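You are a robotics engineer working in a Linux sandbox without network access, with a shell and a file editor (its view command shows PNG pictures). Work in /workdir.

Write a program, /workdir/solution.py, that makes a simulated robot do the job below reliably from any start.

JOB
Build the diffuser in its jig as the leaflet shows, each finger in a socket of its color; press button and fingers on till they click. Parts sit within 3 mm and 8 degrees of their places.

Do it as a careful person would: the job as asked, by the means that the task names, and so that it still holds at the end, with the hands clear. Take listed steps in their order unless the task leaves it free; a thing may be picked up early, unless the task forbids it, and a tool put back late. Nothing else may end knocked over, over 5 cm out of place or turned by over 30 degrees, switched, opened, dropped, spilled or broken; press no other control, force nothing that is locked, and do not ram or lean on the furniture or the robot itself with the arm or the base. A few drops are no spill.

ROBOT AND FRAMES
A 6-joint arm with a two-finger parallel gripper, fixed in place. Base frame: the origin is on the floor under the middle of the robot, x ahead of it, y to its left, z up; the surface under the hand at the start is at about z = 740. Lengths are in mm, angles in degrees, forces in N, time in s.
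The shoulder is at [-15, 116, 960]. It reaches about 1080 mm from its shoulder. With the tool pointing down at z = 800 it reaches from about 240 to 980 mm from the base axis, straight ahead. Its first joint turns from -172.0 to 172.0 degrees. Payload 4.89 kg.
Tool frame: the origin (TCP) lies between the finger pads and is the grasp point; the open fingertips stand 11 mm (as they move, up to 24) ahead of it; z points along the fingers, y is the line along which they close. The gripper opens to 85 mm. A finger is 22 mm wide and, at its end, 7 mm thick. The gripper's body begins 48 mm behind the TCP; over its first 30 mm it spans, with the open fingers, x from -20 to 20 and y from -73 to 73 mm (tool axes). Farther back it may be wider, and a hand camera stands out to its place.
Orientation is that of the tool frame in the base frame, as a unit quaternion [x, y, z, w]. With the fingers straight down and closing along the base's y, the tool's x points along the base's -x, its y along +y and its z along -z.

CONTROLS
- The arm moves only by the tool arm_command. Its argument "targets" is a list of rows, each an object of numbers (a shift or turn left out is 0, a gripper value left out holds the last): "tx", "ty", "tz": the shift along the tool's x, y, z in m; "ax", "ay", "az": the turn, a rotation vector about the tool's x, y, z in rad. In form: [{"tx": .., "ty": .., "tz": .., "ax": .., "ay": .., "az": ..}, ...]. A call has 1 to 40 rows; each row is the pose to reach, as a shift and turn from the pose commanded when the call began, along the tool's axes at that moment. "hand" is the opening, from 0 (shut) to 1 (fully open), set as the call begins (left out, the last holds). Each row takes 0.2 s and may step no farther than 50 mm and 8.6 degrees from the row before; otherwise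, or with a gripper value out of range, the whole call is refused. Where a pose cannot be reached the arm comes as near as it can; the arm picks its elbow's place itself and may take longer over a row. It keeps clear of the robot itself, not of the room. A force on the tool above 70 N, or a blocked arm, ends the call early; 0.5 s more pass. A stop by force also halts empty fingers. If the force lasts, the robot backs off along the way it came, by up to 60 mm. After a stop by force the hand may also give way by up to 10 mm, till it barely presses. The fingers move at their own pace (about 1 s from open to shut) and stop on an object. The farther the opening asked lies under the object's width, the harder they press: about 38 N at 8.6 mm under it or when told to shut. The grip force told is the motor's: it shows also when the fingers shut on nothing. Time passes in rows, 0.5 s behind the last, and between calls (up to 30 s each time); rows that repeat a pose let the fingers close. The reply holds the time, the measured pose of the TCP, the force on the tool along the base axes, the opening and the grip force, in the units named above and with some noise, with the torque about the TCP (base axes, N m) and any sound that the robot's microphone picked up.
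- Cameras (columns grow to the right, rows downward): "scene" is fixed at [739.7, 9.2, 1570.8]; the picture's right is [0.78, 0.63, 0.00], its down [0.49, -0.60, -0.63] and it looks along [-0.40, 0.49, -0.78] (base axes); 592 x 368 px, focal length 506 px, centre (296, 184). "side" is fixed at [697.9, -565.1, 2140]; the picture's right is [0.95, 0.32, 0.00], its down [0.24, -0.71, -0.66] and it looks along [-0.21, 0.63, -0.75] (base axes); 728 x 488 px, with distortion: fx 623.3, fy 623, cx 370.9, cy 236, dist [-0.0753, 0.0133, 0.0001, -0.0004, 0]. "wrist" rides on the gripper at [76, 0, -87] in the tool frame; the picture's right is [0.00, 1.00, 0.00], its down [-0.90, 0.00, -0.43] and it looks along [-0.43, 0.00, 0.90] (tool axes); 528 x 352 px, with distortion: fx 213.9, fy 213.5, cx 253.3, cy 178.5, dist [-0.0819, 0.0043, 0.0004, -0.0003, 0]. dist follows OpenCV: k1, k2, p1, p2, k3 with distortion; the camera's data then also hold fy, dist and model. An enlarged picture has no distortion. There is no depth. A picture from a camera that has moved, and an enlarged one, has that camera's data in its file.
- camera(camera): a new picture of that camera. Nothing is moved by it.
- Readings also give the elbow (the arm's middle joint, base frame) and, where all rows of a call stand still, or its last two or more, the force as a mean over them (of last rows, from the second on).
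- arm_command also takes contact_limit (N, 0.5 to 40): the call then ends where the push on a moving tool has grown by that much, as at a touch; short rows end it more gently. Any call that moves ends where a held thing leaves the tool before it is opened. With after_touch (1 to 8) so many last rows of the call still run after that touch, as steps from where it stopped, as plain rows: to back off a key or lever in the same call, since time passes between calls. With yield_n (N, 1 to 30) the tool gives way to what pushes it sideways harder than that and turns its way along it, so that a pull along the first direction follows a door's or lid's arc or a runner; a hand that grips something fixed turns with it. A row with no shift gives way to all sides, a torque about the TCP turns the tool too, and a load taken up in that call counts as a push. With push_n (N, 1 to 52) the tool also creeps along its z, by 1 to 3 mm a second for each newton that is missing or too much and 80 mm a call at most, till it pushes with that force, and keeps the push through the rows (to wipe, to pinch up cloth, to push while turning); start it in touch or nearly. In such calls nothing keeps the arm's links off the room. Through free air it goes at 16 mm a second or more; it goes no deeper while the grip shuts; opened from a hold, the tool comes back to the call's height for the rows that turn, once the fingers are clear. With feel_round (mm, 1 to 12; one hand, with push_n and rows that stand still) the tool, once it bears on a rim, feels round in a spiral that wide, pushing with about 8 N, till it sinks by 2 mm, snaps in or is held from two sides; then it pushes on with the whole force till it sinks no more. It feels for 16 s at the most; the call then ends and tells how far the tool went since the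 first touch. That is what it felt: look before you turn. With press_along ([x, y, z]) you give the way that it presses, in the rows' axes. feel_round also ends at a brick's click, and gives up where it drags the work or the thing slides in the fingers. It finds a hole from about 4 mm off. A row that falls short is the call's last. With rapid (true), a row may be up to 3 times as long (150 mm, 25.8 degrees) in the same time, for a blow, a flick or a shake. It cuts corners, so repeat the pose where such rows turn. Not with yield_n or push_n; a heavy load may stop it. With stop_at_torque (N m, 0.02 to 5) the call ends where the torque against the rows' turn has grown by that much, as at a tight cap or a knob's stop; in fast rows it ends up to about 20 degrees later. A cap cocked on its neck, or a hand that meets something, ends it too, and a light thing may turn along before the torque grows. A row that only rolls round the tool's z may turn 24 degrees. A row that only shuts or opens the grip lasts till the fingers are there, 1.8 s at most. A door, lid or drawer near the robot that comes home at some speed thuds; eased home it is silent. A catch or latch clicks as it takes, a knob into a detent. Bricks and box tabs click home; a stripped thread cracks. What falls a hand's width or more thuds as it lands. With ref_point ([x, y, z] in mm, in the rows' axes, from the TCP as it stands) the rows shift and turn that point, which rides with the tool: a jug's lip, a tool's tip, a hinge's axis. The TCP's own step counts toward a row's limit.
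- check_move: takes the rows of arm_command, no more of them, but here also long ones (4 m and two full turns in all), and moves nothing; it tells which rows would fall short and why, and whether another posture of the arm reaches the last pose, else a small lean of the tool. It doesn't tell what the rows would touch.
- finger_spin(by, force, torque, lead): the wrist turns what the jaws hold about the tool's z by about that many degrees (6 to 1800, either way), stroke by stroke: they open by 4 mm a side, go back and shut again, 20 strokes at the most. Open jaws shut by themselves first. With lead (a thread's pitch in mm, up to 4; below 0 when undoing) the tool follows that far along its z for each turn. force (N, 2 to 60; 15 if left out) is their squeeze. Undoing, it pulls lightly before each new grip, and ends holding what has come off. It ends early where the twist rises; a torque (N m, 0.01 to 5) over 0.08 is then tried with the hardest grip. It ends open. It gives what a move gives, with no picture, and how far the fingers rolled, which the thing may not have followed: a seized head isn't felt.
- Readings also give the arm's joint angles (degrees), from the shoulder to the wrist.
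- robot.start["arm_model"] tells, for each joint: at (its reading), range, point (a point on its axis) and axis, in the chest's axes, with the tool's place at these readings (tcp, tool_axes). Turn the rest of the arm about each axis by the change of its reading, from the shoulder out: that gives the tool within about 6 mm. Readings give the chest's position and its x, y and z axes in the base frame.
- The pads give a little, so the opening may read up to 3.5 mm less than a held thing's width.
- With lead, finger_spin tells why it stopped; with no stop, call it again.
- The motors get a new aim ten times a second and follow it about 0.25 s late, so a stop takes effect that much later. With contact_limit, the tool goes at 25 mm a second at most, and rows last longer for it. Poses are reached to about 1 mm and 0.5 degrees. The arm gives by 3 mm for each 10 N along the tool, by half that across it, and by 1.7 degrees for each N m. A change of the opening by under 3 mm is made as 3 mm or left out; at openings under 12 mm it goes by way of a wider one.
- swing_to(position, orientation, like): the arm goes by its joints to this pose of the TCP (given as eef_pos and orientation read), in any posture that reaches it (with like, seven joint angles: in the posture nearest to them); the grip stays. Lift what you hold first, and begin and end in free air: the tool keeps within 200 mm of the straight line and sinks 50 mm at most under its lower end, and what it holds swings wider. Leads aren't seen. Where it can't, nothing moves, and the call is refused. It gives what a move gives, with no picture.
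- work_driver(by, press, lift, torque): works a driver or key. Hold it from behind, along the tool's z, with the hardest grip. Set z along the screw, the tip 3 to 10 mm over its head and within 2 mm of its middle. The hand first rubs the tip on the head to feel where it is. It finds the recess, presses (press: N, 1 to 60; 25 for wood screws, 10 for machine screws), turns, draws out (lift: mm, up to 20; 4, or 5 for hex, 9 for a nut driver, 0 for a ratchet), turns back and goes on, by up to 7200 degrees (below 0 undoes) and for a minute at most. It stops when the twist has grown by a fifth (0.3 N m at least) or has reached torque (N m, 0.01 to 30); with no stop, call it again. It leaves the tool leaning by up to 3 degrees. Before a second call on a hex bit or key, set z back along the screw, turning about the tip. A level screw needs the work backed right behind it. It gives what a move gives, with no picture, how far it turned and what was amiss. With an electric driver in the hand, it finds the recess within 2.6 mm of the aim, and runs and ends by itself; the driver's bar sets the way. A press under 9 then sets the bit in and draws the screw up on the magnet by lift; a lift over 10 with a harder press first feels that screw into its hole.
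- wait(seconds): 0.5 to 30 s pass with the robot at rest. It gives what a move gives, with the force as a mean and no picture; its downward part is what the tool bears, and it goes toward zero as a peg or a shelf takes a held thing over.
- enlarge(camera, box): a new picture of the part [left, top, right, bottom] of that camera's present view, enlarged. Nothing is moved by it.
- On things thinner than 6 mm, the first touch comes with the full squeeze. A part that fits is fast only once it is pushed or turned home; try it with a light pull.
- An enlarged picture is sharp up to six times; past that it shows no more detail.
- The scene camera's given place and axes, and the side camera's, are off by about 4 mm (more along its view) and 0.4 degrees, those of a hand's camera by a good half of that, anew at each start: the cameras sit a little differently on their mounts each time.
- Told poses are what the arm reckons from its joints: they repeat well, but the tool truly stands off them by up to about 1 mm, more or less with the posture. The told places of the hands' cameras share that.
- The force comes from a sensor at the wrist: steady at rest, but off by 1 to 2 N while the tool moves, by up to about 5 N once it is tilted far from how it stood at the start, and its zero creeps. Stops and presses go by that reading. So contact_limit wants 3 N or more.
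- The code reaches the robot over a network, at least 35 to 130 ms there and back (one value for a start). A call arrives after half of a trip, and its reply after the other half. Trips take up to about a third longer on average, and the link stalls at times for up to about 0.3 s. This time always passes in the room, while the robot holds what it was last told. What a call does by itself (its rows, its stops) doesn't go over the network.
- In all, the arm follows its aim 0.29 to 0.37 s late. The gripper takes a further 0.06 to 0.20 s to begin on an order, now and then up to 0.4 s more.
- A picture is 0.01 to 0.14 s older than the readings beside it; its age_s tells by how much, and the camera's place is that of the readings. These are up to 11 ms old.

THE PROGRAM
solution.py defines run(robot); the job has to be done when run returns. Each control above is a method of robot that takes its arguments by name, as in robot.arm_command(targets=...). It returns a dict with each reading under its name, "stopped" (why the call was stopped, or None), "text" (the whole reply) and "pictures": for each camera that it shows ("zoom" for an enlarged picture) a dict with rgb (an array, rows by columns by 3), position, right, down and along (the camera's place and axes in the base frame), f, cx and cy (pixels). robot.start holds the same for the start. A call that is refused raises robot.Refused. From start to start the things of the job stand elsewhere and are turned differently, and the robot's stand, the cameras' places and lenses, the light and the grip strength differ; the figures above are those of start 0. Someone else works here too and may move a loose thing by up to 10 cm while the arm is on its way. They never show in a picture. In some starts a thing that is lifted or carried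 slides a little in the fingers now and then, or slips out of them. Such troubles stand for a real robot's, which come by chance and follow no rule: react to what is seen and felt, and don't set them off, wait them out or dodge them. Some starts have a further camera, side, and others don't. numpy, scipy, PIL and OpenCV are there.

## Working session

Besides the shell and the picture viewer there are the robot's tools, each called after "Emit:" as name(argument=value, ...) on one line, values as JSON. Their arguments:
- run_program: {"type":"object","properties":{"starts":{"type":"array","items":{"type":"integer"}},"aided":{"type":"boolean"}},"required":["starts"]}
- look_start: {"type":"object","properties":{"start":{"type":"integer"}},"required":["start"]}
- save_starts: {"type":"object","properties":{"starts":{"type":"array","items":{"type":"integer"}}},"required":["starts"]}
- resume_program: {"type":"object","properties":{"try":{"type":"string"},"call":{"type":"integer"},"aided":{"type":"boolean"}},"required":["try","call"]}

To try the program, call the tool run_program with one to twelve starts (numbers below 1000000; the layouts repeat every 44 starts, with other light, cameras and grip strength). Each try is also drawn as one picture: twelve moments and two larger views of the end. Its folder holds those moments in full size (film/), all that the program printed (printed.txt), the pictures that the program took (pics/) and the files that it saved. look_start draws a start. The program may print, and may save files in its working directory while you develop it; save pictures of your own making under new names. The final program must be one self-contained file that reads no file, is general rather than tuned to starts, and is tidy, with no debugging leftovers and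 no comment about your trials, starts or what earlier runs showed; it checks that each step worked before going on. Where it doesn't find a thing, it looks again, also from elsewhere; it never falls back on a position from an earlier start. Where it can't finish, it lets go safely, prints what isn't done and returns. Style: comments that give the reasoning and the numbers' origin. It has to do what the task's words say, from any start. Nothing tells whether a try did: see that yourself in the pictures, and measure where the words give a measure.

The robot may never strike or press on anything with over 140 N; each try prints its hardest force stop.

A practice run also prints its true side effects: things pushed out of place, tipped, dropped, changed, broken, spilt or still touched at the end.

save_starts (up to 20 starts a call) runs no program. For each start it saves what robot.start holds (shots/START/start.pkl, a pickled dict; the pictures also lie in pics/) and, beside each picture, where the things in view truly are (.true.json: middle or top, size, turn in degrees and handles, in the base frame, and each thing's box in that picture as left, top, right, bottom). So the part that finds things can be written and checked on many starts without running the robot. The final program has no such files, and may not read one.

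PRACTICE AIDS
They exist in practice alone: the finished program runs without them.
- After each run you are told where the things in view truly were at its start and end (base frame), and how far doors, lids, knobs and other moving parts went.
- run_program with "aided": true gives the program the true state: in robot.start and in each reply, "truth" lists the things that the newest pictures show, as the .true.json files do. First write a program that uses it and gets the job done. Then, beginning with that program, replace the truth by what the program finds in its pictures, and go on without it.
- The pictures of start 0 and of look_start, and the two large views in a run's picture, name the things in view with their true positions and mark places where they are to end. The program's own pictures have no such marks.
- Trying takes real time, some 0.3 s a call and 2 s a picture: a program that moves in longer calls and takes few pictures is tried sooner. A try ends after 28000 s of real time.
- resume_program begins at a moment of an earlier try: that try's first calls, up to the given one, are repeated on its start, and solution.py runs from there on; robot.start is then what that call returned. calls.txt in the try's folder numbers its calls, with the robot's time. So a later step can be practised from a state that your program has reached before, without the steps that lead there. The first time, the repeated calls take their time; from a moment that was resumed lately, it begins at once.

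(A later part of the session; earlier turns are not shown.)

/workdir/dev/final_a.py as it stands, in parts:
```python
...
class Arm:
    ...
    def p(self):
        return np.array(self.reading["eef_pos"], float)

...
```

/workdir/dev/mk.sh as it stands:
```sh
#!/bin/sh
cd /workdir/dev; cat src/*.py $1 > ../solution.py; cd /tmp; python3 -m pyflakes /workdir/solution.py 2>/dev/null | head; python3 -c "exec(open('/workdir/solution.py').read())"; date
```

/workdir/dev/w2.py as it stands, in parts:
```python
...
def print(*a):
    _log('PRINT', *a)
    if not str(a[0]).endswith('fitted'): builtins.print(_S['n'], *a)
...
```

Emit:
run_program(starts=[26,27,28,29,30,31,32,33,34,35])

```text
start 26: the program ran to its end; ended at 767 s after 476 calls; force stops 0; side effects: none; picture: runs/030_start26/film.png
truly, at the start (base frame, mm): air baffle middle [231.0, 556.0, 752.0], turned -140.0 degrees; face plate middle [350.0, 727.0, 751.0], turned -45.0 degrees; center button middle [337.0, 406.0, 749.0], turned -16.0 degrees; long finger middle [639.0, 421.0, 747.0], turned -156.0 degrees; long finger middle [394.0, 428.0, 747.0], turned -104.0 degrees; long finger middle [548.0, 419.0, 747.0], turned -97.0 degrees; short finger middle [559.0, 565.0, 747.0], turned 151.0 degrees; short finger middle [248.0, 676.0, 747.0], turned 66.0 degrees; short finger middle [334.0, 345.0, 747.0], turned -13.0 degrees; red gift box back wall middle [538.0, 133.0, 741.0], turned to -0.0 degrees (shut 90.0, open 0.0); red gift box right back ear middle [625.0, 216.0, 741.0], turned to 0.0 degrees (shut 90.0, open 0.0); red gift box middle [606.0, 66.0, 741.0], turned 45.0 degrees; red gift box right side middle [691.0, 151.0, 741.0], turned to -0.0 degrees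 (shut 90.0, open 0.0); red gift box lid middle [475.0, 197.0, 741.0], turned to -0.0 degrees (shut 90.0, open 0.0); red gift box right lid wing middle [549.0, 276.0, 741.0], turned to 0.0 degrees (shut 90.0, open 0.0); folding brush middle [660.0, 306.0, 750.0], turned -42.0 degrees
truly, at the end (base frame, mm): air baffle middle [420.0, 590.0, 809.0], turned -153.0 degrees; face plate middle [420.0, 590.0, 830.0], turned -45.0 degrees; center button middle [421.0, 590.0, 850.0], turned -13.0 degrees; long finger middle [459.0, 580.0, 842.0], turned 36.0 degrees; long finger middle [410.0, 629.0, 842.0], turned 138.0 degrees; long finger middle [392.0, 562.0, 842.0], turned 57.0 degrees; short finger middle [382.0, 600.0, 836.0], turned -50.0 degrees; short finger middle [448.0, 618.0, 836.0], turned 77.0 degrees; short finger middle [431.0, 551.0, 836.0], turned -126.0 degrees; diffuser bowl middle [421.0, 590.0, 796.0], turned -45.0 degrees; red gift box lid flap middle [414.0, 257.0, 741.0], turned to -0.0 degrees (shut 90.0, open 0.0); lamp lens middle [143.0, 687.0, 753.0], turned -45.0 degrees; medium roller middle [194.0, 738.0, 771.0], turned -45.0 degrees; red gift box lid middle [475.0, 197.0, 741.0], turned to -0.0 degrees (shut 90.0, open 0.0); red gift box right lid wing middle [549.0, 276.0, 741.0], turned to 0.0 degrees (shut 90.0, open 0.0); red gift box left lid wing middle [396.0, 123.0, 741.0], turned to 0.0 degrees (shut 90.0, open 0.0)
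truly, parts that move: red gift box back wall turns from 90 (shut) to 0 (open) degrees: -0 at the start, -0 to -0 on the way, -0 at the end; red gift box right back ear turns from 90 (shut) to 0 (open) degrees: 0 at the start, 0 to 0 on the way, 0 at the end; red gift box right side turns from 90 (shut) to 0 (open) degrees: -0 at the start, -0 to -0 on the way, -0 at the end; red gift box lid turns from 90 (shut) to 0 (open) degrees: -0 at the start, -0 to -0 on the way, -0 at the end; red gift box right lid wing turns from 90 (shut) to 0 (open) degrees: 0 at the start, 0 to 0 on the way, 0 at the end; red gift box lid flap turns from 90 (shut) to 0 (open) degrees: -0 at the start, -0 to -0 on the way, -0 at the end; red gift box left lid wing turns from 90 (shut) to 0 (open) degrees: 0 at the start, 0 to 0 on the way, 0 at the end
air baffle fitted
face plate fitted
centre button fitted
long finger fitted
long finger fitted
trying again: the long finger is no longer where it was
trying again: the long finger slipped out of the hand
long finger fitted
short finger fitted
short finger fitted
trying again: the short finger slipped out of the hand
short finger fitted

start 27: the program ran to its end; ended at 662 s after 386 calls; force stops 0; side effects: none; picture: runs/030_start27/film.png
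truly, at the start (base frame, mm): air baffle middle [340.0, 573.0, 752.0], turned 73.0 degrees; face plate middle [431.0, 819.0, 751.0], turned -49.0 degrees; center button middle [604.0, 454.0, 749.0], turned -166.0 degrees; long finger middle [312.0, 760.0, 747.0], turned -125.0 degrees; long finger middle [752.0, 569.0, 747.0], turned -142.0 degrees; long finger middle [515.0, 493.0, 747.0], turned -35.0 degrees; short finger middle [463.0, 530.0, 747.0], turned 85.0 degrees; short finger middle [453.0, 468.0, 747.0], turned 76.0 degrees; short finger middle [372.0, 656.0, 747.0], turned 60.0 degrees; lamp lens middle [249.0, 793.0, 753.0], turned -45.0 degrees; heat dial middle [205.0, 837.0, 748.0], turned -5.0 degrees; medium roller middle [300.0, 844.0, 771.0], turned -45.0 degrees; small roller middle [162.0, 881.0, 771.0], turned -45.0 degrees; small roller middle [256.0, 888.0, 771.0], turned -45.0 degrees; medium roller middle [212.0, 932.0, 771.0], turned -45.0 degrees; diffuser bowl middle [527.0, 696.0, 796.0], turned -45.0 degrees
truly, at the end (base frame, mm): air baffle middle [527.0, 696.0, 809.0], turned 67.0 degrees; face plate middle [527.0, 697.0, 830.0], turned -45.0 degrees; center button middle [527.0, 696.0, 850.0], turned -108.0 degrees; long finger middle [499.0, 668.0, 842.0], turned 156.0 degrees; long finger middle [517.0, 735.0, 842.0], turned 29.0 degrees; long finger middle [566.0, 687.0, 842.0], turned 95.0 degrees; short finger middle [489.0, 707.0, 836.0], turned -61.0 degrees; short finger middle [538.0, 658.0, 836.0], turned -50.0 degrees; short finger middle [555.0, 725.0, 836.0], turned 124.0 degrees; diffuser bowl middle [527.0, 696.0, 796.0], turned -44.0 degrees; red gift box lid flap middle [520.0, 363.0, 741.0], turned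 to -0.0 degrees (shut 90.0, open 0.0); lamp lens middle [249.0, 793.0, 753.0], turned -45.0 degrees; medium roller middle [300.0, 844.0, 771.0], turned -45.0 degrees; red gift box lid middle [581.0, 303.0, 741.0], turned to -0.0 degrees (shut 90.0, open 0.0); red gift box right lid wing middle [655.0, 382.0, 741.0], turned to 0.0 degrees (shut 90.0, open 0.0); heat dial middle [205.0, 837.0, 748.0], turned -5.0 degrees
truly, parts that move: red gift box right lid wing turns from 90 (shut) to 0 (open) degrees: 0 at the start, 0 to 0 on the way, 0 at the end; red gift box lid flap turns from 90 (shut) to 0 (open) degrees: -0 at the start, -0 to -0 on the way, -0 at the end; red gift box lid turns from 90 (shut) to 0 (open) degrees: -0 at the start, -0 to -0 on the way, -0 at the end; red gift box right back ear turns from 90 (shut) to 0 (open) degrees: 0 at the start, 0 to 0 on the way, 0 at the end; red gift box back wall turns from 90 (shut) to 0 (open) degrees: -0 at the start, -0 to -0 on the way, -0 at the end; red gift box left lid wing turns from 90 (shut) to 0 (open) degrees: 0 at the start, 0 to 0 on the way, 0 at the end; red gift box right side turns from 90 (shut) to 0 (open) degrees: -0 at the start, -0 to -0 on the way, -0 at the end
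air baffle fitted
face plate fitted
centre button fitted
long finger fitted
long finger fitted
long finger fitted
short finger fitted
trying again: the short finger slipped out of the hand
short finger fitted
short finger fitted

start 28: the program ran to its end; ended at 651 s after 415 calls; force stops 0; side effects: none; picture: runs/030_start28/film.png
truly, at the start (base frame, mm): air baffle middle [187.0, 488.0, 752.0], turned -153.0 degrees; face plate middle [253.0, 719.0, 751.0], turned -55.0 degrees; center button middle [282.0, 464.0, 749.0], turned -118.0 degrees; long finger middle [216.0, 608.0, 747.0], turned 119.0 degrees; long finger middle [501.0, 400.0, 747.0], turned -46.0 degrees; long finger middle [541.0, 445.0, 747.0], turned -133.0 degrees; short finger middle [449.0, 555.0, 747.0], turned -176.0 degrees; short finger middle [132.0, 518.0, 747.0], turned -108.0 degrees; short finger middle [378.0, 701.0, 747.0], turned -162.0 degrees; red gift box right lid wing middle [478.0, 276.0, 741.0], turned to 0.0 degrees (shut 90.0, open 0.0); red gift box right back ear middle [554.0, 216.0, 741.0], turned to 0.0 degrees (shut 90.0, open 0.0); red gift box back wall middle [468.0, 133.0, 741.0], turned to -0.0 degrees (shut 90.0, open 0.0); red gift box lid middle [404.0, 197.0, 741.0], turned to -0.0 degrees (shut 90.0, open 0.0); folding brush middle [589.0, 306.0, 750.0], turned -42.0 degrees; red gift box right side middle [620.0, 151.0, 741.0], turned to -0.0 degrees (shut 90.0, open 0.0); red gift box lid flap middle [344.0, 257.0, 741.0], turned to -0.0 degrees (shut 90.0, open 0.0)
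truly, at the end (base frame, mm): air baffle middle [350.0, 590.0, 809.0], turned -166.0 degrees; face plate middle [350.0, 590.0, 830.0], turned -46.0 degrees; center button middle [350.0, 590.0, 850.0], turned -180.0 degrees; long finger middle [340.0, 628.0, 842.0], turned 117.0 degrees; long finger middle [389.0, 579.0, 842.0], turned -2.0 degrees; long finger middle [321.0, 562.0, 842.0], turned 57.0 degrees; short finger middle [312.0, 600.0, 836.0], turned -44.0 degrees; short finger middle [360.0, 551.0, 836.0], turned 132.0 degrees; short finger middle [379.0, 618.0, 836.0], turned 30.0 degrees; diffuser bowl middle [351.0, 590.0, 796.0], turned -46.0 degrees; red gift box lid flap middle [344.0, 257.0, 741.0], turned to -0.0 degrees (shut 90.0, open 0.0); lamp lens middle [72.0, 687.0, 753.0], turned -45.0 degrees; medium roller middle [123.0, 738.0, 771.0], turned -45.0 degrees; red gift box lid middle [404.0, 197.0, 741.0], turned to -0.0 degrees (shut 90.0, open 0.0); red gift box right lid wing middle [478.0, 276.0, 741.0], turned to 0.0 degrees (shut 90.0, open 0.0); heat dial middle [29.0, 731.0, 748.0], turned -5.0 degrees
truly, parts that move: red gift box right lid wing turns from 90 (shut) to 0 (open) degrees: 0 at the start, 0 to 0 on the way, 0 at the end; red gift box right back ear turns from 90 (shut) to 0 (open) degrees: 0 at the start, 0 to 0 on the way, 0 at the end; red gift box back wall turns from 90 (shut) to 0 (open) degrees: -0 at the start, -0 to -0 on the way, -0 at the end; red gift box lid turns from 90 (shut) to 0 (open) degrees: -0 at the start, -0 to -0 on the way, -0 at the end; red gift box right side turns from 90 (shut) to 0 (open) degrees: -0 at the start, -0 to -0 on the way, -0 at the end; red gift box lid flap turns from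 90 (shut) to 0 (open) degrees: -0 at the start, -0 to -0 on the way, -0 at the end; red gift box left lid wing turns from 90 (shut) to 0 (open) degrees: 0 at the start, 0 to 0 on the way, 0 at the end
air baffle fitted
face plate fitted
trying again: the centre button is no longer where it was
centre button fitted
long finger fitted
long finger fitted
long finger fitted
short finger fitted
short finger fitted
short finger fitted

start 29: the program ran to its end; ended at 617 s after 395 calls; force stops 0; side effects: none; picture: runs/030_start29/film.png
truly, at the start (base frame, mm): air baffle middle [338.0, 560.0, 752.0], turned -176.0 degrees; face plate middle [398.0, 700.0, 751.0], turned -53.0 degrees; center button middle [219.0, 572.0, 749.0], turned -35.0 degrees; long finger middle [410.0, 444.0, 747.0], turned -158.0 degrees; long finger middle [428.0, 505.0, 747.0], turned -152.0 degrees; long finger middle [477.0, 447.0, 747.0], turned 50.0 degrees; short finger middle [714.0, 410.0, 747.0], turned -93.0 degrees; short finger middle [632.0, 561.0, 747.0], turned -59.0 degrees; short finger middle [609.0, 650.0, 747.0], turned -16.0 degrees; lamp lens middle [214.0, 687.0, 753.0], turned -45.0 degrees; heat dial middle [170.0, 731.0, 748.0], turned -5.0 degrees; small roller middle [126.0, 775.0, 771.0], turned -45.0 degrees; medium roller middle [265.0, 738.0, 771.0], turned -45.0 degrees
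truly, at the end (base frame, mm): air baffle middle [492.0, 590.0, 809.0], turned 175.0 degrees; face plate middle [492.0, 589.0, 830.0], turned -46.0 degrees; center button middle [491.0, 590.0, 850.0], turned -54.0 degrees; long finger middle [463.0, 561.0, 842.0], turned 96.0 degrees; long finger middle [482.0, 628.0, 842.0], turned 64.0 degrees; long finger middle [531.0, 579.0, 842.0], turned 88.0 degrees; short finger middle [502.0, 551.0, 836.0], turned 146.0 degrees; short finger middle [521.0, 617.0, 836.0], turned 147.0 degrees; short finger middle [454.0, 600.0, 836.0], turned 34.0 degrees; diffuser bowl middle [492.0, 590.0, 796.0], turned -44.0 degrees; red gift box lid flap middle [485.0, 257.0, 741.0], turned to -0.0 degrees (shut 90.0, open 0.0); lamp lens middle [214.0, 687.0, 753.0], turned -45.0 degrees; medium roller middle [265.0, 738.0, 771.0], turned -45.0 degrees; red gift box lid middle [545.0, 197.0, 741.0], turned to -0.0 degrees (shut 90.0, open 0.0); red gift box right lid wing middle [620.0, 276.0, 741.0], turned to 0.0 degrees (shut 90.0, open 0.0); heat dial middle [170.0, 731.0, 748.0], turned -5.0 degrees
truly, parts that move: red gift box right lid wing turns from 90 (shut) to 0 (open) degrees: 0 at the start, 0 to 0 on the way, 0 at the end; red gift box lid flap turns from 90 (shut) to 0 (open) degrees: -0 at the start, -0 to -0 on the way, -0 at the end; red gift box lid turns from 90 (shut) to 0 (open) degrees: -0 at the start, -0 to -0 on the way, -0 at the end; red gift box right back ear turns from 90 (shut) to 0 (open) degrees: 0 at the start, 0 to 0 on the way, 0 at the end; red gift box back wall turns from 90 (shut) to 0 (open) degrees: -0 at the start, -0 to -0 on the way, -0 at the end; red gift box left lid wing turns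 from 90 (shut) to 0 (open) degrees: 0 at the start, 0 to 0 on the way, 0 at the end; red gift box right side turns from 90 (shut) to 0 (open) degrees: -0 at the start, -0 to -0 on the way, -0 at the end
air baffle fitted
face plate fitted
centre button fitted
long finger fitted
long finger fitted
long finger fitted
short finger fitted
short finger fitted
short finger fitted

start 30: the program ran to its end; ended at 631 s after 373 calls; force stops 0; side effects: none; picture: runs/030_start30/film.png
truly, at the start (base frame, mm): air baffle middle [498.0, 471.0, 752.0], turned 140.0 degrees; face plate middle [465.0, 698.0, 751.0], turned 46.0 degrees; center button middle [368.0, 624.0, 749.0], turned 121.0 degrees; long finger middle [449.0, 542.0, 747.0], turned 126.0 degrees; long finger middle [362.0, 440.0, 747.0], turned -179.0 degrees; long finger middle [771.0, 433.0, 747.0], turned -19.0 degrees; short finger middle [578.0, 388.0, 747.0], turned 155.0 degrees; short finger middle [712.0, 390.0, 747.0], turned -7.0 degrees; short finger middle [401.0, 392.0, 747.0], turned 63.0 degrees; diffuser bowl middle [562.0, 590.0, 796.0], turned -45.0 degrees; lamp lens middle [285.0, 687.0, 753.0], turned -45.0 degrees; medium roller middle [336.0, 738.0, 771.0], turned -45.0 degrees; large roller middle [386.0, 789.0, 771.0], turned -45.0 degrees; heat dial middle [241.0, 731.0, 748.0], turned -5.0 degrees; small roller middle [292.0, 782.0, 771.0], turned -45.0 degrees; small roller middle [197.0, 775.0, 771.0], turned -45.0 degrees
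truly, at the end (base frame, mm): air baffle middle [563.0, 591.0, 809.0], turned 143.0 degrees; face plate middle [562.0, 591.0, 830.0], turned 76.0 degrees; center button middle [562.0, 590.0, 850.0], turned 109.0 degrees; long finger middle [601.0, 581.0, 842.0], turned -25.0 degrees; long finger middle [534.0, 562.0, 842.0], turned -57.0 degrees; long finger middle [551.0, 629.0, 842.0], turned 146.0 degrees; short finger middle [523.0, 601.0, 836.0], turned 169.0 degrees; short finger middle [590.0, 619.0, 836.0], turned 83.0 degrees; short finger middle [573.0, 552.0, 836.0], turned -29.0 degrees; diffuser bowl middle [562.0, 590.0, 796.0], turned -43.0 degrees; red gift box lid flap middle [556.0, 257.0, 741.0], turned to -0.0 degrees (shut 90.0, open 0.0); lamp lens middle [285.0, 687.0, 753.0], turned -45.0 degrees; medium roller middle [336.0, 738.0, 771.0], turned -45.0 degrees; red gift box lid middle [616.0, 197.0, 741.0], turned to -0.0 degrees (shut 90.0, open 0.0); red gift box right lid wing middle [690.0, 276.0, 741.0], turned to 0.0 degrees (shut 90.0, open 0.0); heat dial middle [241.0, 731.0, 748.0], turned -5.0 degrees
truly, parts that move: red gift box right lid wing turns from 90 (shut) to 0 (open) degrees: 0 at the start, 0 to 0 on the way, 0 at the end; red gift box lid flap turns from 90 (shut) to 0 (open) degrees: -0 at the start, -0 to -0 on the way, -0 at the end; red gift box right back ear turns from 90 (shut) to 0 (open) degrees: 0 at the start, 0 to 0 on the way, 0 at the end; red gift box lid turns from 90 (shut) to 0 (open) degrees: -0 at the start, -0 to -0 on the way, -0 at the end; red gift box back wall turns from 90 (shut) to 0 (open) degrees: -0 at the start, -0 to -0 on the way, -0 at the end; red gift box left lid wing turns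 from 90 (shut) to 0 (open) degrees: 0 at the start, 0 to 0 on the way, 0 at the end; red gift box right side turns from 90 (shut) to 0 (open) degrees: -0 at the start, -0 to -0 on the way, -0 at the end
air baffle fitted
face plate fitted
centre button fitted
long finger fitted
long finger fitted
long finger fitted
short finger fitted
short finger fitted
short finger fitted

start 31: the program ran to its end; ended at 675 s after 399 calls; force stops 0; side effects: none; picture: runs/030_start31/film.png
truly, at the start (base frame, mm): air baffle middle [132.0, 440.0, 752.0], turned 66.0 degrees; face plate middle [238.0, 690.0, 751.0], turned 40.0 degrees; center button middle [234.0, 381.0, 749.0], turned -147.0 degrees; long finger middle [553.0, 474.0, 747.0], turned -59.0 degrees; long finger middle [477.0, 378.0, 747.0], turned 88.0 degrees; long finger middle [280.0, 515.0, 747.0], turned -28.0 degrees; short finger middle [438.0, 644.0, 747.0], turned -160.0 degrees; short finger middle [331.0, 393.0, 747.0], turned -108.0 degrees; short finger middle [213.0, 455.0, 747.0], turned 0.0 degrees; lamp lens middle [72.0, 687.0, 753.0], turned -45.0 degrees
truly, at the end (base frame, mm): air baffle middle [351.0, 590.0, 809.0], turned 49.0 degrees; face plate middle [351.0, 590.0, 830.0], turned 75.0 degrees; center button middle [350.0, 590.0, 850.0], turned -148.0 degrees; long finger middle [323.0, 561.0, 842.0], turned 63.0 degrees; long finger middle [390.0, 580.0, 842.0], turned -71.0 degrees; long finger middle [340.0, 628.0, 842.0], turned 156.0 degrees; short finger middle [379.0, 618.0, 836.0], turned 13.0 degrees; short finger middle [312.0, 600.0, 836.0], turned 14.0 degrees; short finger middle [361.0, 551.0, 836.0], turned -114.0 degrees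; diffuser bowl middle [350.0, 590.0, 796.0], turned -45.0 degrees; red gift box lid flap middle [344.0, 257.0, 741.0], turned to -0.0 degrees (shut 90.0, open 0.0); lamp lens middle [72.0, 687.0, 753.0], turned -45.0 degrees; medium roller middle [123.0, 738.0, 771.0], turned -45.0 degrees; red gift box lid middle [404.0, 197.0, 741.0], turned to -0.0 degrees (shut 90.0, open 0.0); red gift box right lid wing middle [478.0, 276.0, 741.0], turned to 0.0 degrees (shut 90.0, open 0.0); red gift box left lid wing middle [326.0, 123.0, 741.0], turned to 0.0 degrees (shut 90.0, open 0.0)
truly, parts that move: red gift box right lid wing turns from 90 (shut) to 0 (open) degrees: 0 at the start, 0 to 0 on the way, 0 at the end; red gift box lid flap turns from 90 (shut) to 0 (open) degrees: -0 at the start, -0 to -0 on the way, -0 at the end; red gift box lid turns from 90 (shut) to 0 (open) degrees: -0 at the start, -0 to -0 on the way, -0 at the end; red gift box right back ear turns from 90 (shut) to 0 (open) degrees: 0 at the start, 0 to 0 on the way, 0 at the end; red gift box back wall turns from 90 (shut) to 0 (open) degrees: -0 at the start, -0 to -0 on the way, -0 at the end; red gift box left lid wing turns from 90 (shut) to 0 (open) degrees: 0 at the start, 0 to 0 on the way, 0 at the end
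air baffle fitted
face plate fitted
centre button fitted
long finger fitted
long finger fitted
long finger fitted
short finger fitted
short finger fitted
short finger fitted

start 32: the program ran to its end; ended at 596 s after 344 calls; force stops 0; side effects: none; picture: runs/030_start32/film.png
truly, at the start (base frame, mm): air baffle middle [232.0, 739.0, 752.0], turned 74.0 degrees; face plate middle [215.0, 552.0, 751.0], turned 163.0 degrees; center button middle [380.0, 484.0, 749.0], turned -5.0 degrees; long finger middle [538.0, 416.0, 747.0], turned 167.0 degrees; long finger middle [578.0, 497.0, 747.0], turned -5.0 degrees; long finger middle [281.0, 432.0, 747.0], turned -134.0 degrees; short finger middle [370.0, 383.0, 747.0], turned -167.0 degrees; short finger middle [474.0, 585.0, 747.0], turned 15.0 degrees; short finger middle [641.0, 570.0, 747.0], turned 142.0 degrees; red gift box lid flap middle [414.0, 328.0, 741.0], turned to -0.0 degrees (shut 90.0, open 0.0); red gift box left lid wing middle [396.0, 193.0, 741.0], turned to 0.0 degrees (shut 90.0, open 0.0); diffuser bowl middle [421.0, 661.0, 796.0], turned -45.0 degrees
truly, at the end (base frame, mm): air baffle middle [421.0, 661.0, 809.0], turned 30.0 degrees; face plate middle [421.0, 661.0, 830.0], turned -165.0 degrees; center button middle [421.0, 661.0, 850.0], turned 1.0 degrees; long finger middle [411.0, 699.0, 842.0], turned -31.0 degrees; long finger middle [393.0, 632.0, 842.0], turned -103.0 degrees; long finger middle [460.0, 650.0, 842.0], turned -8.0 degrees; short finger middle [449.0, 689.0, 836.0], turned 18.0 degrees; short finger middle [382.0, 671.0, 836.0], turned 35.0 degrees; short finger middle [432.0, 622.0, 836.0], turned 26.0 degrees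; diffuser bowl middle [421.0, 661.0, 796.0], turned -44.0 degrees; red gift box lid flap middle [414.0, 328.0, 741.0], turned to -0.0 degrees (shut 90.0, open 0.0); lamp lens middle [143.0, 758.0, 753.0], turned -45.0 degrees; medium roller middle [194.0, 809.0, 771.0], turned -45.0 degrees; red gift box lid middle [475.0, 268.0, 741.0], turned to -0.0 degrees (shut 90.0, open 0.0); red gift box right lid wing middle [549.0, 346.0, 741.0], turned to 0.0 degrees (shut 90.0, open 0.0); red gift box left lid wing middle [396.0, 193.0, 741.0], turned to 0.0 degrees (shut 90.0, open 0.0)
truly, parts that move: red gift box lid flap turns from 90 (shut) to 0 (open) degrees: -0 at the start, -0 to -0 on the way, -0 at the end; red gift box left lid wing turns from 90 (shut) to 0 (open) degrees: 0 at the start, 0 to 0 on the way, 0 at the end; red gift box right lid wing turns from 90 (shut) to 0 (open) degrees: 0 at the start, 0 to 0 on the way, 0 at the end; red gift box lid turns from 90 (shut) to 0 (open) degrees: -0 at the start, -0 to -0 on the way, -0 at the end; red gift box right back ear turns from 90 (shut) to 0 (open) degrees: 0 at the start, 0 to 0 on the way, 0 at the end; red gift box back wall turns from 90 (shut) to 0 (open) degrees: -0 at the start, -0 to -0 on the way, -0 at the end; red gift box right side turns from 90 (shut) to 0 (open) degrees: -0 at the start, -0 to -0 on the way, -0 at the end; red gift box left back ear turns from 90 (shut) to 0 (open) degrees: 0 at the start, 0 to 0 on the way, 0 at the end
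air baffle fitted
trying again: the face plate is no longer where it was
face plate fitted
centre button fitted
long finger fitted
long finger fitted
long finger fitted
short finger fitted
short finger fitted
short finger fitted

start 33: the program ran to its end; ended at 712 s after 436 calls; force stops 0; side effects: none; picture: runs/030_start33/film.png
truly, at the start (base frame, mm): air baffle middle [225.0, 541.0, 752.0], turned -70.0 degrees; face plate middle [341.0, 735.0, 751.0], turned -43.0 degrees; center button middle [500.0, 674.0, 749.0], turned -178.0 degrees; long finger middle [454.0, 703.0, 747.0], turned 10.0 degrees; long finger middle [594.0, 561.0, 747.0], turned -2.0 degrees; long finger middle [427.0, 466.0, 747.0], turned 20.0 degrees; short finger middle [354.0, 488.0, 747.0], turned -172.0 degrees; short finger middle [240.0, 424.0, 747.0], turned -110.0 degrees; short finger middle [400.0, 389.0, 747.0], turned 80.0 degrees; diffuser bowl middle [421.0, 590.0, 796.0], turned -45.0 degrees; lamp lens middle [143.0, 687.0, 753.0], turned -45.0 degrees; medium roller middle [194.0, 738.0, 771.0], turned -45.0 degrees; heat dial middle [99.0, 731.0, 748.0], turned -5.0 degrees; small roller middle [150.0, 782.0, 771.0], turned -45.0 degrees; large roller middle [245.0, 789.0, 771.0], turned -45.0 degrees; small roller middle [56.0, 775.0, 771.0], turned -45.0 degrees
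truly, at the end (base frame, mm): air baffle middle [421.0, 591.0, 809.0], turned -84.0 degrees; face plate middle [421.0, 590.0, 830.0], turned -45.0 degrees; center button middle [421.0, 590.0, 850.0], turned -176.0 degrees; long finger middle [460.0, 579.0, 842.0], turned -25.0 degrees; long finger middle [393.0, 562.0, 842.0], turned 23.0 degrees; long finger middle [411.0, 628.0, 842.0], turned 13.0 degrees; short finger middle [432.0, 551.0, 836.0], turned 79.0 degrees; short finger middle [450.0, 618.0, 836.0], turned 90.0 degrees; short finger middle [383.0, 600.0, 836.0], turned -19.0 degrees; diffuser bowl middle [421.0, 590.0, 796.0], turned -45.0 degrees; red gift box lid flap middle [414.0, 257.0, 741.0], turned to -0.0 degrees (shut 90.0, open 0.0); lamp lens middle [143.0, 687.0, 753.0], turned -45.0 degrees; medium roller middle [194.0, 738.0, 771.0], turned -45.0 degrees; red gift box lid middle [475.0, 197.0, 741.0], turned to -0.0 degrees (shut 90.0, open 0.0); red gift box right lid wing middle [549.0, 276.0, 741.0], turned to 0.0 degrees (shut 90.0, open 0.0); heat dial middle [99.0, 731.0, 748.0], turned -5.0 degrees
truly, parts that move: red gift box right lid wing turns from 90 (shut) to 0 (open) degrees: 0 at the start, 0 to 0 on the way, 0 at the end; red gift box lid flap turns from 90 (shut) to 0 (open) degrees: -0 at the start, -0 to -0 on the way, -0 at the end; red gift box right back ear turns from 90 (shut) to 0 (open) degrees: 0 at the start, 0 to 0 on the way, 0 at the end; red gift box lid turns from 90 (shut) to 0 (open) degrees: -0 at the start, -0 to -0 on the way, -0 at the end; red gift box back wall turns from 90 (shut) to 0 (open) degrees: -0 at the start, -0 to -0 on the way, -0 at the end; red gift box left lid wing turns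 from 90 (shut) to 0 (open) degrees: 0 at the start, 0 to 0 on the way, 0 at the end
trying again: the air baffle is no longer where it was
air baffle fitted
face plate fitted
centre button fitted
long finger fitted
long finger fitted
long finger fitted
short finger fitted
short finger fitted
short finger fitted

start 34: the program ran to its end; ended at 594 s after 360 calls; force stops 0; side effects: none; picture: runs/030_start34/film.png
truly, at the start (base frame, mm): air baffle middle [225.0, 604.0, 752.0], turned -129.0 degrees; face plate middle [395.0, 720.0, 751.0], turned 35.0 degrees; center button middle [291.0, 668.0, 749.0], turned 107.0 degrees; long finger middle [319.0, 483.0, 747.0], turned -132.0 degrees; long finger middle [383.0, 471.0, 747.0], turned 35.0 degrees; long finger middle [409.0, 328.0, 747.0], turned 178.0 degrees; short finger middle [582.0, 568.0, 747.0], turned -167.0 degrees; short finger middle [565.0, 319.0, 747.0], turned 114.0 degrees; short finger middle [693.0, 421.0, 747.0], turned -167.0 degrees; red gift box back wall middle [574.0, 98.0, 741.0], turned to -0.0 degrees (shut 90.0, open 0.0); red gift box lid middle [510.0, 162.0, 741.0], turned to -0.0 degrees (shut 90.0, open 0.0); red gift box left lid wing middle [432.0, 87.0, 741.0], turned to 0.0 degrees (shut 90.0, open 0.0); red gift box left back ear middle [491.0, 11.0, 741.0], turned to 0.0 degrees (shut 90.0, open 0.0); red gift box right lid wing middle [584.0, 240.0, 741.0], turned to 0.0 degrees (shut 90.0, open 0.0); red gift box middle [641.0, 31.0, 741.0], turned 45.0 degrees; red gift box lid flap middle [450.0, 222.0, 741.0], turned to -0.0 degrees (shut 90.0, open 0.0)
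truly, at the end (base frame, mm): air baffle middle [457.0, 555.0, 809.0], turned 151.0 degrees; face plate middle [457.0, 554.0, 830.0], turned 75.0 degrees; center button middle [456.0, 555.0, 850.0], turned 31.0 degrees; long finger middle [495.0, 544.0, 842.0], turned -75.0 degrees; long finger middle [446.0, 593.0, 842.0], turned 93.0 degrees; long finger middle [428.0, 526.0, 842.0], turned 13.0 degrees; short finger middle [418.0, 564.0, 836.0], turned -44.0 degrees; short finger middle [485.0, 582.0, 836.0], turned -49.0 degrees; short finger middle [467.0, 516.0, 836.0], turned 76.0 degrees; diffuser bowl middle [456.0, 555.0, 796.0], turned -45.0 degrees; red gift box lid flap middle [450.0, 222.0, 741.0], turned to -0.0 degrees (shut 90.0, open 0.0); lamp lens middle [179.0, 652.0, 753.0], turned -45.0 degrees; medium roller middle [229.0, 703.0, 771.0], turned -45.0 degrees; red gift box lid middle [510.0, 162.0, 741.0], turned to -0.0 degrees (shut 90.0, open 0.0); red gift box right lid wing middle [584.0, 240.0, 741.0], turned to 0.0 degrees (shut 90.0, open 0.0); red gift box left lid wing middle [432.0, 87.0, 741.0], turned to 0.0 degrees (shut 90.0, open 0.0)
truly, parts that move: red gift box back wall turns from 90 (shut) to 0 (open) degrees: -0 at the start, -0 to -0 on the way, -0 at the end; red gift box lid turns from 90 (shut) to 0 (open) degrees: -0 at the start, -0 to -0 on the way, -0 at the end; red gift box left lid wing turns from 90 (shut) to 0 (open) degrees: 0 at the start, 0 to 0 on the way, 0 at the end; red gift box left back ear turns from 90 (shut) to 0 (open) degrees: 0 at the start, 0 to 0 on the way, 0 at the end; red gift box right lid wing turns from 90 (shut) to 0 (open) degrees: 0 at the start, 0 to 0 on the way, 0 at the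 end; red gift box lid flap turns from 90 (shut) to 0 (open) degrees: -0 at the start, -0 to -0 on the way, -0 at the end; red gift box right back ear turns from 90 (shut) to 0 (open) degrees: 0 at the start, 0 to 0 on the way, 0 at the end; red gift box right side turns from 90 (shut) to 0 (open) degrees: -0 at the start, -0 to -0 on the way, -0 at the end
air baffle fitted
face plate fitted
centre button fitted
long finger fitted
long finger fitted
long finger fitted
short finger fitted
short finger fitted
short finger fitted

start 35: the program ran to its end; ended at 783 s after 491 calls; force stops 0; side effects: none; picture: runs/030_start35/film.png
truly, at the start (base frame, mm): air baffle middle [293.0, 560.0, 752.0], turned 64.0 degrees; face plate middle [235.0, 750.0, 751.0], turned -45.0 degrees; center button middle [242.0, 509.0, 749.0], turned -119.0 degrees; long finger middle [531.0, 466.0, 747.0], turned 171.0 degrees; long finger middle [463.0, 775.0, 747.0], turned -24.0 degrees; long finger middle [573.0, 693.0, 747.0], turned 124.0 degrees; short finger middle [381.0, 463.0, 747.0], turned -125.0 degrees; short finger middle [589.0, 498.0, 747.0], turned -33.0 degrees; short finger middle [112.0, 697.0, 747.0], turned -70.0 degrees; red gift box back wall middle [503.0, 239.0, 741.0], turned to -0.0 degrees (shut 90.0, open 0.0); red gift box lid middle [439.0, 303.0, 741.0], turned to -0.0 degrees (shut 90.0, open 0.0); red gift box left lid wing middle [361.0, 229.0, 741.0], turned to 0.0 degrees (shut 90.0, open 0.0); red gift box left back ear middle [420.0, 153.0, 741.0], turned to 0.0 degrees (shut 90.0, open 0.0); red gift box lid flap middle [379.0, 363.0, 741.0], turned to -0.0 degrees (shut 90.0, open 0.0); red gift box middle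 [570.0, 172.0, 741.0], turned 45.0 degrees; red gift box left side middle [485.0, 87.0, 741.0], turned to -0.0 degrees (shut 90.0, open 0.0)
truly, at the end (base frame, mm): air baffle middle [386.0, 696.0, 809.0], turned 64.0 degrees; face plate middle [385.0, 696.0, 830.0], turned -44.0 degrees; center button middle [386.0, 696.0, 850.0], turned -122.0 degrees; long finger middle [358.0, 667.0, 842.0], turned -85.0 degrees; long finger middle [374.0, 734.0, 842.0], turned 145.0 degrees; long finger middle [424.0, 686.0, 842.0], turned -70.0 degrees; short finger middle [396.0, 657.0, 836.0], turned 116.0 degrees; short finger middle [346.0, 705.0, 836.0], turned -150.0 degrees; short finger middle [413.0, 725.0, 836.0], turned -8.0 degrees; diffuser bowl middle [386.0, 696.0, 796.0], turned -43.0 degrees; red gift box lid flap middle [379.0, 363.0, 741.0], turned to -0.0 degrees (shut 90.0, open 0.0); lamp lens middle [108.0, 793.0, 753.0], turned -45.0 degrees; medium roller middle [159.0, 844.0, 771.0], turned -45.0 degrees; red gift box lid middle [439.0, 303.0, 741.0], turned to -0.0 degrees (shut 90.0, open 0.0); red gift box right lid wing middle [514.0, 382.0, 741.0], turned to 0.0 degrees (shut 90.0, open 0.0); red gift box left lid wing middle [361.0, 229.0, 741.0], turned to 0.0 degrees (shut 90.0, open 0.0)
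truly, parts that move: red gift box back wall turns from 90 (shut) to 0 (open) degrees: -0 at the start, -0 to -0 on the way, -0 at the end; red gift box lid turns from 90 (shut) to 0 (open) degrees: -0 at the start, -0 to -0 on the way, -0 at the end; red gift box left lid wing turns from 90 (shut) to 0 (open) degrees: 0 at the start, 0 to 0 on the way, 0 at the end; red gift box left back ear turns from 90 (shut) to 0 (open) degrees: 0 at the start, 0 to 0 on the way, 0 at the end; red gift box lid flap turns from 90 (shut) to 0 (open) degrees: -0 at the start, -0 to -0 on the way, -0 at the end; red gift box left side turns from 90 (shut) to 0 (open) degrees: -0 at the start, -0 to -0 on the way, -0 at the end; red gift box right lid wing turns from 90 (shut) to 0 (open) degrees: 0 at the start, 0 to 0 on the way, 0 at the end; red gift box right back ear turns from 90 (shut) to 0 (open) degrees: 0 at the start, 0 to 0 on the way, 0 at the end
air baffle fitted
face plate fitted
centre button fitted
long finger fitted
trying again: the long finger did not go in
long finger fitted
long finger fitted
trying again: the fingers did not close on the short finger
short finger fitted
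short finger fitted
short finger fitted
```

```bash
cd /workdir/dev; cat > chk.py <<'E'
import numpy as np
# start: bowl, baffle, plate(+yaw), button, 3 long, 3 short  (true end values as reported)
D={26:[(421,590),(420,590,809),(420,590,830,-45),(421,590,850),(459,580,842),(410,629,842),(392,562,842),(382,600,836),(448,618,836),(431,551,836)],
27:[(527,696),(527,696,809),(527,697,830,-45),(527,696,850),(499,668,842),(517,735,842),(566,687,842),(489,707,836),(538,658,836),(555,725,836)],
28:[(351,590),(350,590,809),(350,590,830,-46),(350,590,850),(340,628,842),(389,579,842),(321,562,842),(312,600,836),(360,551,836),(379,618,836)],
29:[(492,590),(492,590,809),(492,589,830,-46),(491,590,850),(463,561,842),(482,628,842),(531,579,842),(502,551,836),(521,617,836),(454,600,836)],
30:[(562,590),(563,591,809),(562,591,830,76),(562,590,850),(601,581,842),(534,562,842),(551,629,842),(523,601,836),(590,619,836),(573,552,836)],
31:[(350,590),(351,590,809),(351,590,830,75),(350,590,850),(323,561,842),(390,580,842),(340,628,842),(379,618,836),(312,600,836),(361,551,836)],
32:[(421,661),(421,661,809),(421,661,830,-165),(421,661,850),(411,699,842),(393,632,842),(460,650,842),(449,689,836),(382,671,836),(432,622,836)],
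33:[(421,590),(421,591,809),(421,590,830,-45),(421,590,850),(460,579,842),(393,562,842),(411,628,842),(432,551,836),(450,618,836),(383,600,836)],
34:[(456,555),(457,555,809),(457,554,830,75),(456,555,850),(495,544,842),(446,593,842),(428,526,842),(418,564,836),(485,582,836),(467,516,836)],
35:[(386,696),(386,696,809),(385,696,830,-44),(386,696,850),(358,667,842),(374,734,842),(424,686,842),(396,657,836),(346,705,836),(413,725,836)]}
for k,d in D.items():
    c=complex(*d[0]); e=[abs(complex(*p[:2])-c) for p in d[1:4]]
    for ps,a0 in ((d[4:7],-135),(d[7:],-75)):
        e+=[min(abs(complex(*p[:2])-c-40*np.exp(1j*np.radians(a0+120*j))) for j in range(3)) for p in ps]
    print(k,'worst mm %.1f'%max(e),'plate turn',(d[2][3]+45+60)%120-60,[p[2] for p in d[1:]])
E
python3 chk.py; ls ../runs/030_start35 ../runs/030_start35/film; ls ../runs/030_start35/pics | head -3;  ls ../runs/030_start35/pics | wc -l
```

```text
26 worst mm 1.3 plate turn 0 [809, 830, 850, 842, 842, 842, 836, 836, 836]
27 worst mm 1.4 plate turn 0 [809, 830, 850, 842, 842, 842, 836, 836, 836]
28 worst mm 1.7 plate turn -1 [809, 830, 850, 842, 842, 842, 836, 836, 836]
29 worst mm 1.5 plate turn -1 [809, 830, 850, 842, 842, 842, 836, 836, 836]
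30 worst mm 1.4 plate turn 1 [809, 830, 850, 842, 842, 842, 836, 836, 836]
31 worst mm 1.5 plate turn 0 [809, 830, 850, 842, 842, 842, 836, 836, 836]
32 worst mm 0.8 plate turn 0 [809, 830, 850, 842, 842, 842, 836, 836, 836]
33 worst mm 1.0 plate turn 0 [809, 830, 850, 842, 842, 842, 836, 836, 836]
34 worst mm 1.5 plate turn 0 [809, 830, 850, 842, 842, 842, 836, 836, 836]
35 worst mm 1.9 plate turn 1 [809, 830, 850, 842, 842, 842, 836, 836, 836]
../runs/030_start35:
calls.txt
film
film.png
pics
printed.txt
solution.py

../runs/030_start35/film:
00_0s.png
01_45s.png
02_68s.png
03_105s.png
04_134s.png
05_200s.png
06_249s.png
07_343s.png
08_426s.png
09_584s.png
10_688s.png
11_783s.png
000_scene.json
000_scene.png
000_side.json
220
```

View /workdir/runs/030_start35/film.png

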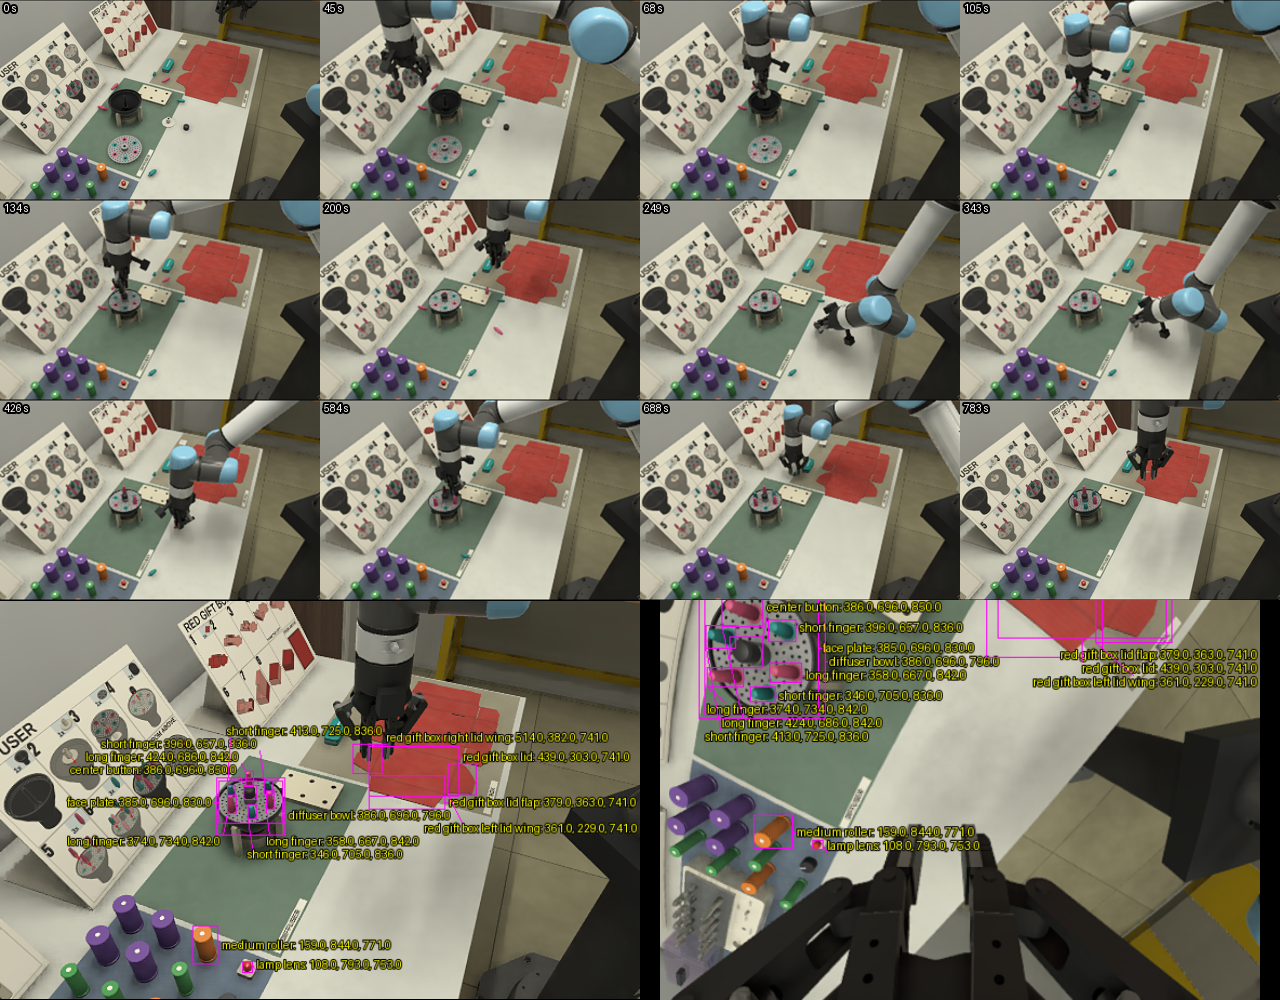

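```bash
cd /workdir/dev; ./mk.sh wrap.py
```

```text
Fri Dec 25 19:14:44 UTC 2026
```

Emit:
run_program(starts=[35], aided=true)

```text
start 35: the program ran to its end; ended at 640 s after 389 calls; force stops 0; side effects: none; picture: runs/031_start35/film.png
truly, at the start (base frame, mm): air baffle middle [293.0, 560.0, 752.0], turned 64.0 degrees; face plate middle [235.0, 750.0, 751.0], turned -45.0 degrees; center button middle [242.0, 509.0, 749.0], turned -119.0 degrees; long finger middle [531.0, 466.0, 747.0], turned 171.0 degrees; long finger middle [463.0, 775.0, 747.0], turned -24.0 degrees; long finger middle [573.0, 693.0, 747.0], turned 124.0 degrees; short finger middle [381.0, 463.0, 747.0], turned -125.0 degrees; short finger middle [589.0, 498.0, 747.0], turned -33.0 degrees; short finger middle [112.0, 697.0, 747.0], turned -70.0 degrees; red gift box back wall middle [503.0, 239.0, 741.0], turned to -0.0 degrees (shut 90.0, open 0.0); red gift box lid middle [439.0, 303.0, 741.0], turned to -0.0 degrees (shut 90.0, open 0.0); red gift box left lid wing middle [361.0, 229.0, 741.0], turned to 0.0 degrees (shut 90.0, open 0.0); red gift box left back ear middle [420.0, 153.0, 741.0], turned to 0.0 degrees (shut 90.0, open 0.0); red gift box lid flap middle [379.0, 363.0, 741.0], turned to -0.0 degrees (shut 90.0, open 0.0); red gift box middle [570.0, 172.0, 741.0], turned 45.0 degrees; red gift box left side middle [485.0, 87.0, 741.0], turned to -0.0 degrees (shut 90.0, open 0.0)
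truly, at the end (base frame, mm): air baffle middle [385.0, 697.0, 809.0], turned 61.0 degrees; face plate middle [386.0, 696.0, 830.0], turned -45.0 degrees; center button middle [386.0, 697.0, 850.0], turned -124.0 degrees; long finger middle [357.0, 668.0, 842.0], turned -86.0 degrees; long finger middle [375.0, 735.0, 842.0], turned 142.0 degrees; long finger middle [424.0, 686.0, 842.0], turned -24.0 degrees; short finger middle [414.0, 724.0, 836.0], turned 52.0 degrees; short finger middle [347.0, 707.0, 836.0], turned 20.0 degrees; short finger middle [396.0, 658.0, 836.0], turned 138.0 degrees; diffuser bowl middle [386.0, 697.0, 796.0], turned -45.0 degrees; red gift box lid flap middle [379.0, 363.0, 741.0], turned to -0.0 degrees (shut 90.0, open 0.0); lamp lens middle [108.0, 793.0, 753.0], turned -45.0 degrees; medium roller middle [159.0, 844.0, 771.0], turned -45.0 degrees; red gift box lid middle [439.0, 303.0, 741.0], turned to -0.0 degrees (shut 90.0, open 0.0); red gift box right lid wing middle [514.0, 382.0, 741.0], turned to 0.0 degrees (shut 90.0, open 0.0); red gift box left lid wing middle [361.0, 229.0, 741.0], turned to 0.0 degrees (shut 90.0, open 0.0)
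truly, parts that move: red gift box back wall turns from 90 (shut) to 0 (open) degrees: -0 at the start, -0 to -0 on the way, -0 at the end; red gift box lid turns from 90 (shut) to 0 (open) degrees: -0 at the start, -0 to -0 on the way, -0 at the end; red gift box left lid wing turns from 90 (shut) to 0 (open) degrees: 0 at the start, 0 to 0 on the way, 0 at the end; red gift box left back ear turns from 90 (shut) to 0 (open) degrees: 0 at the start, 0 to 0 on the way, 0 at the end; red gift box lid flap turns from 90 (shut) to 0 (open) degrees: -0 at the start, -0 to -0 on the way, -0 at the end; red gift box left side turns from 90 (shut) to 0 (open) degrees: -0 at the start, -0 to -0 on the way, -0 at the end; red gift box right lid wing turns from 90 (shut) to 0 (open) degrees: 0 at the start, 0 to 0 on the way, 0 at the end; red gift box right back ear turns from 90 (shut) to 0 (open) degrees: 0 at the start, 0 to 0 on the way, 0 at the end
```

```bash
cd /workdir/runs/030_start35; python3 - <<'E'
L=[l.split() for l in open('calls.txt') if l[0].isdigit()]
print(' '.join(f"{l[0]}{'*' if l[3]=='enlarge' else ''}@{float(l[1]):.0f}" for l in L if 240<float(l[1])<600))
E
ls pics | tr '\n' ' ' | sed 's/[0-9]*_[a-z]*.json//g' | cut -c1-2500
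```

```text
144@240 145@244 146*@244 147@246 148@247 149@249 150@253 151*@253 152@255 153@257 154@259 155@260 156@261 157@262 158@264 159@265 160@266 161@268 162@269 163@270 164@271 165@272 166@274 167@275 168@276 169@277 170@278 171@279 172@281 173@282 174@283 175@284 176@285 177@287 178@288 179@289 180@290 181@291 182@293 183@294 184@295 185@296 186@298 187@299 188@300 189@301 190@302 191@304 192@305 193@306 194@308 195@309 196@310 197@311 198@312 199@313 200@323 201@326 202@327 203@328 204@331 205*@331 206*@332 207@333 208@336 209*@336 210@338 211@339 212@340 213@342 214@343 215@348 216*@348 217@350 218@351 219@352 220@353 221@356 222@357 223@358 224@362 225*@362 226*@363 227@364 228@366 229*@366 230@369 231@370 232@371 233@372 234@374 235@376 236@379 237*@379 238@381 239*@381 240@383 241@384 242@385 243@386 244@388 245@390 246@391 247@392 248@394 249@395 250@396 251@398 252@400 253*@400 254@402 255*@402 256*@402 257@404 258@408 259@410 260@411 261@412 262@413 263@415 264@426 265@429 266@430 267@432 268@434 269*@434 270*@435 271@436 272@443 273*@443 274@445 275@446 276@447 277@449 278@451 279@455 280*@455 281@457 282@458 283@459 284@462 285@463 286@464 287@468 288*@468 289*@469 290@470 291@472 292*@472 293@475 294@476 295@478 296@479 297@481 298@485 299*@485 300@487 301*@487 302@488 303@490 304@491 305@493 306@494 307@496 308@497 309@498 310@500 311@501 312@503 313@504 314*@504 315@507 316*@508 317*@508 318@509 319@512 320*@512 321@514 322@515 323@516 324@517 325@519 326@520 327@522 328@526 329*@526 330*@526 331@530 332*@530 333@532 334@533 335@534 336@535 337@537 338@538 339@543 340*@543 341@545 342@546 343@547 344@548 345@551 346@552 347@554 348@557 349*@557 350*@558 351@559 352@561 353*@561 354@564 355@565 356@566 357@567 358@569 359@573 360*@573 361@576 362*@576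 363@578 364@579 365@580 366@582 367@584 368@585 369@586 370@588 371@589 372@591 373@592 374@594 375*@595 376@598 377*@598 378@600 379*@600
 000_scene.png  000_side.png  000_wrist.png  002_zoom.png  005_zoom.png  007_zoom.png  009_zoom.png  012_zoom.png  014_zoom.png  017_zoom.png  019_zoom.png  022_zoom.png  024_zoom.png  026_zoom.png  029_zoom.png  031_zoom.png  034_zoom.png  036_zoom.png  039_zoom.png  040_zoom.png  044_zoom.png  051_zoom.png  060_zoom.png  062_zoom.png  063_zoom.png  067_zoom.png  074_zoom.png  083_zoom.png  086_zoom.png  087_zoom.png  090_zoom.png  096_zoom.png  105_zoom.png  107_zoom.png  108_zoom.png  112_zoom.png  123_zoom.png  124_zoom.png  127_zoom.png  137_zoom.png  144_zoom.png  145_zoom.png  148_zoom.png  154_zoom.png  156_zoom.png  169_zoom.png  171_zoom.png  172_zoom.png  175_zoom.png  181_zoom.png  240_zoom.png  241_zoom.png  244_zoom.png  252_zoom.png  262_zoom.png  263_zoom.png  266_zoom.png  274_zoom.png  276_zoom.png  291_zoom.png  293_zoom.png  294_zoom.png  309_zoom.png  310_zoom.png  313_zoom.png  321_zoom.png  329_zoom.png  330_zoom.png  334_zoom.png  341_zoom.png  343_zoom.png  357_zoom.png  359_zoom.png  360_zoom.png  363_zoom.png  373_zoom.png  374_zoom.png  376_zoom.png  384_zoom.png  394_zoom.png  395_zoom.png  398_zoom.png  405_zoom.png  407_zoom.png  421_zoom.png  423_zoom.png  425_zoom.png  426_zoom.png  429_zoom.png  437_zoom.png  446_zoom.png  447_zoom.png  450_zoom.png  458_zoom.png  460_zoom.png  474_zoom.png  476_zoom.png  477_zoom.png  480_zoom.png  492_zoom.png  493_zoom.png  496_zoom.png  504_zoom.png  513_zoom.png  514_zoom.png  517_zoom.png  524_zoom.png  526_zoom.png  539_zoom.png  541_zoom.png 
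```

```bash
cd /workdir/runs/030_start35; python3 - <<'E'
import cv2,numpy as np
ns=[169,171,172,175,181,240,241,244,252,357,359,360,363,373,374,376]
ims=[]
for n in ns:
    im=cv2.resize(cv2.imread(f'pics/{n:03d}_zoom.png'),(360,240)); cv2.putText(im,str(n),(4,18),0,.6,(0,255,255),2); ims.append(im)
cv2.imwrite('/workdir/dev/m.png',np.vstack([np.hstack(ims[i:i+4]) for i in range(0,16,4)]))
E
```

```text
(no output)
```

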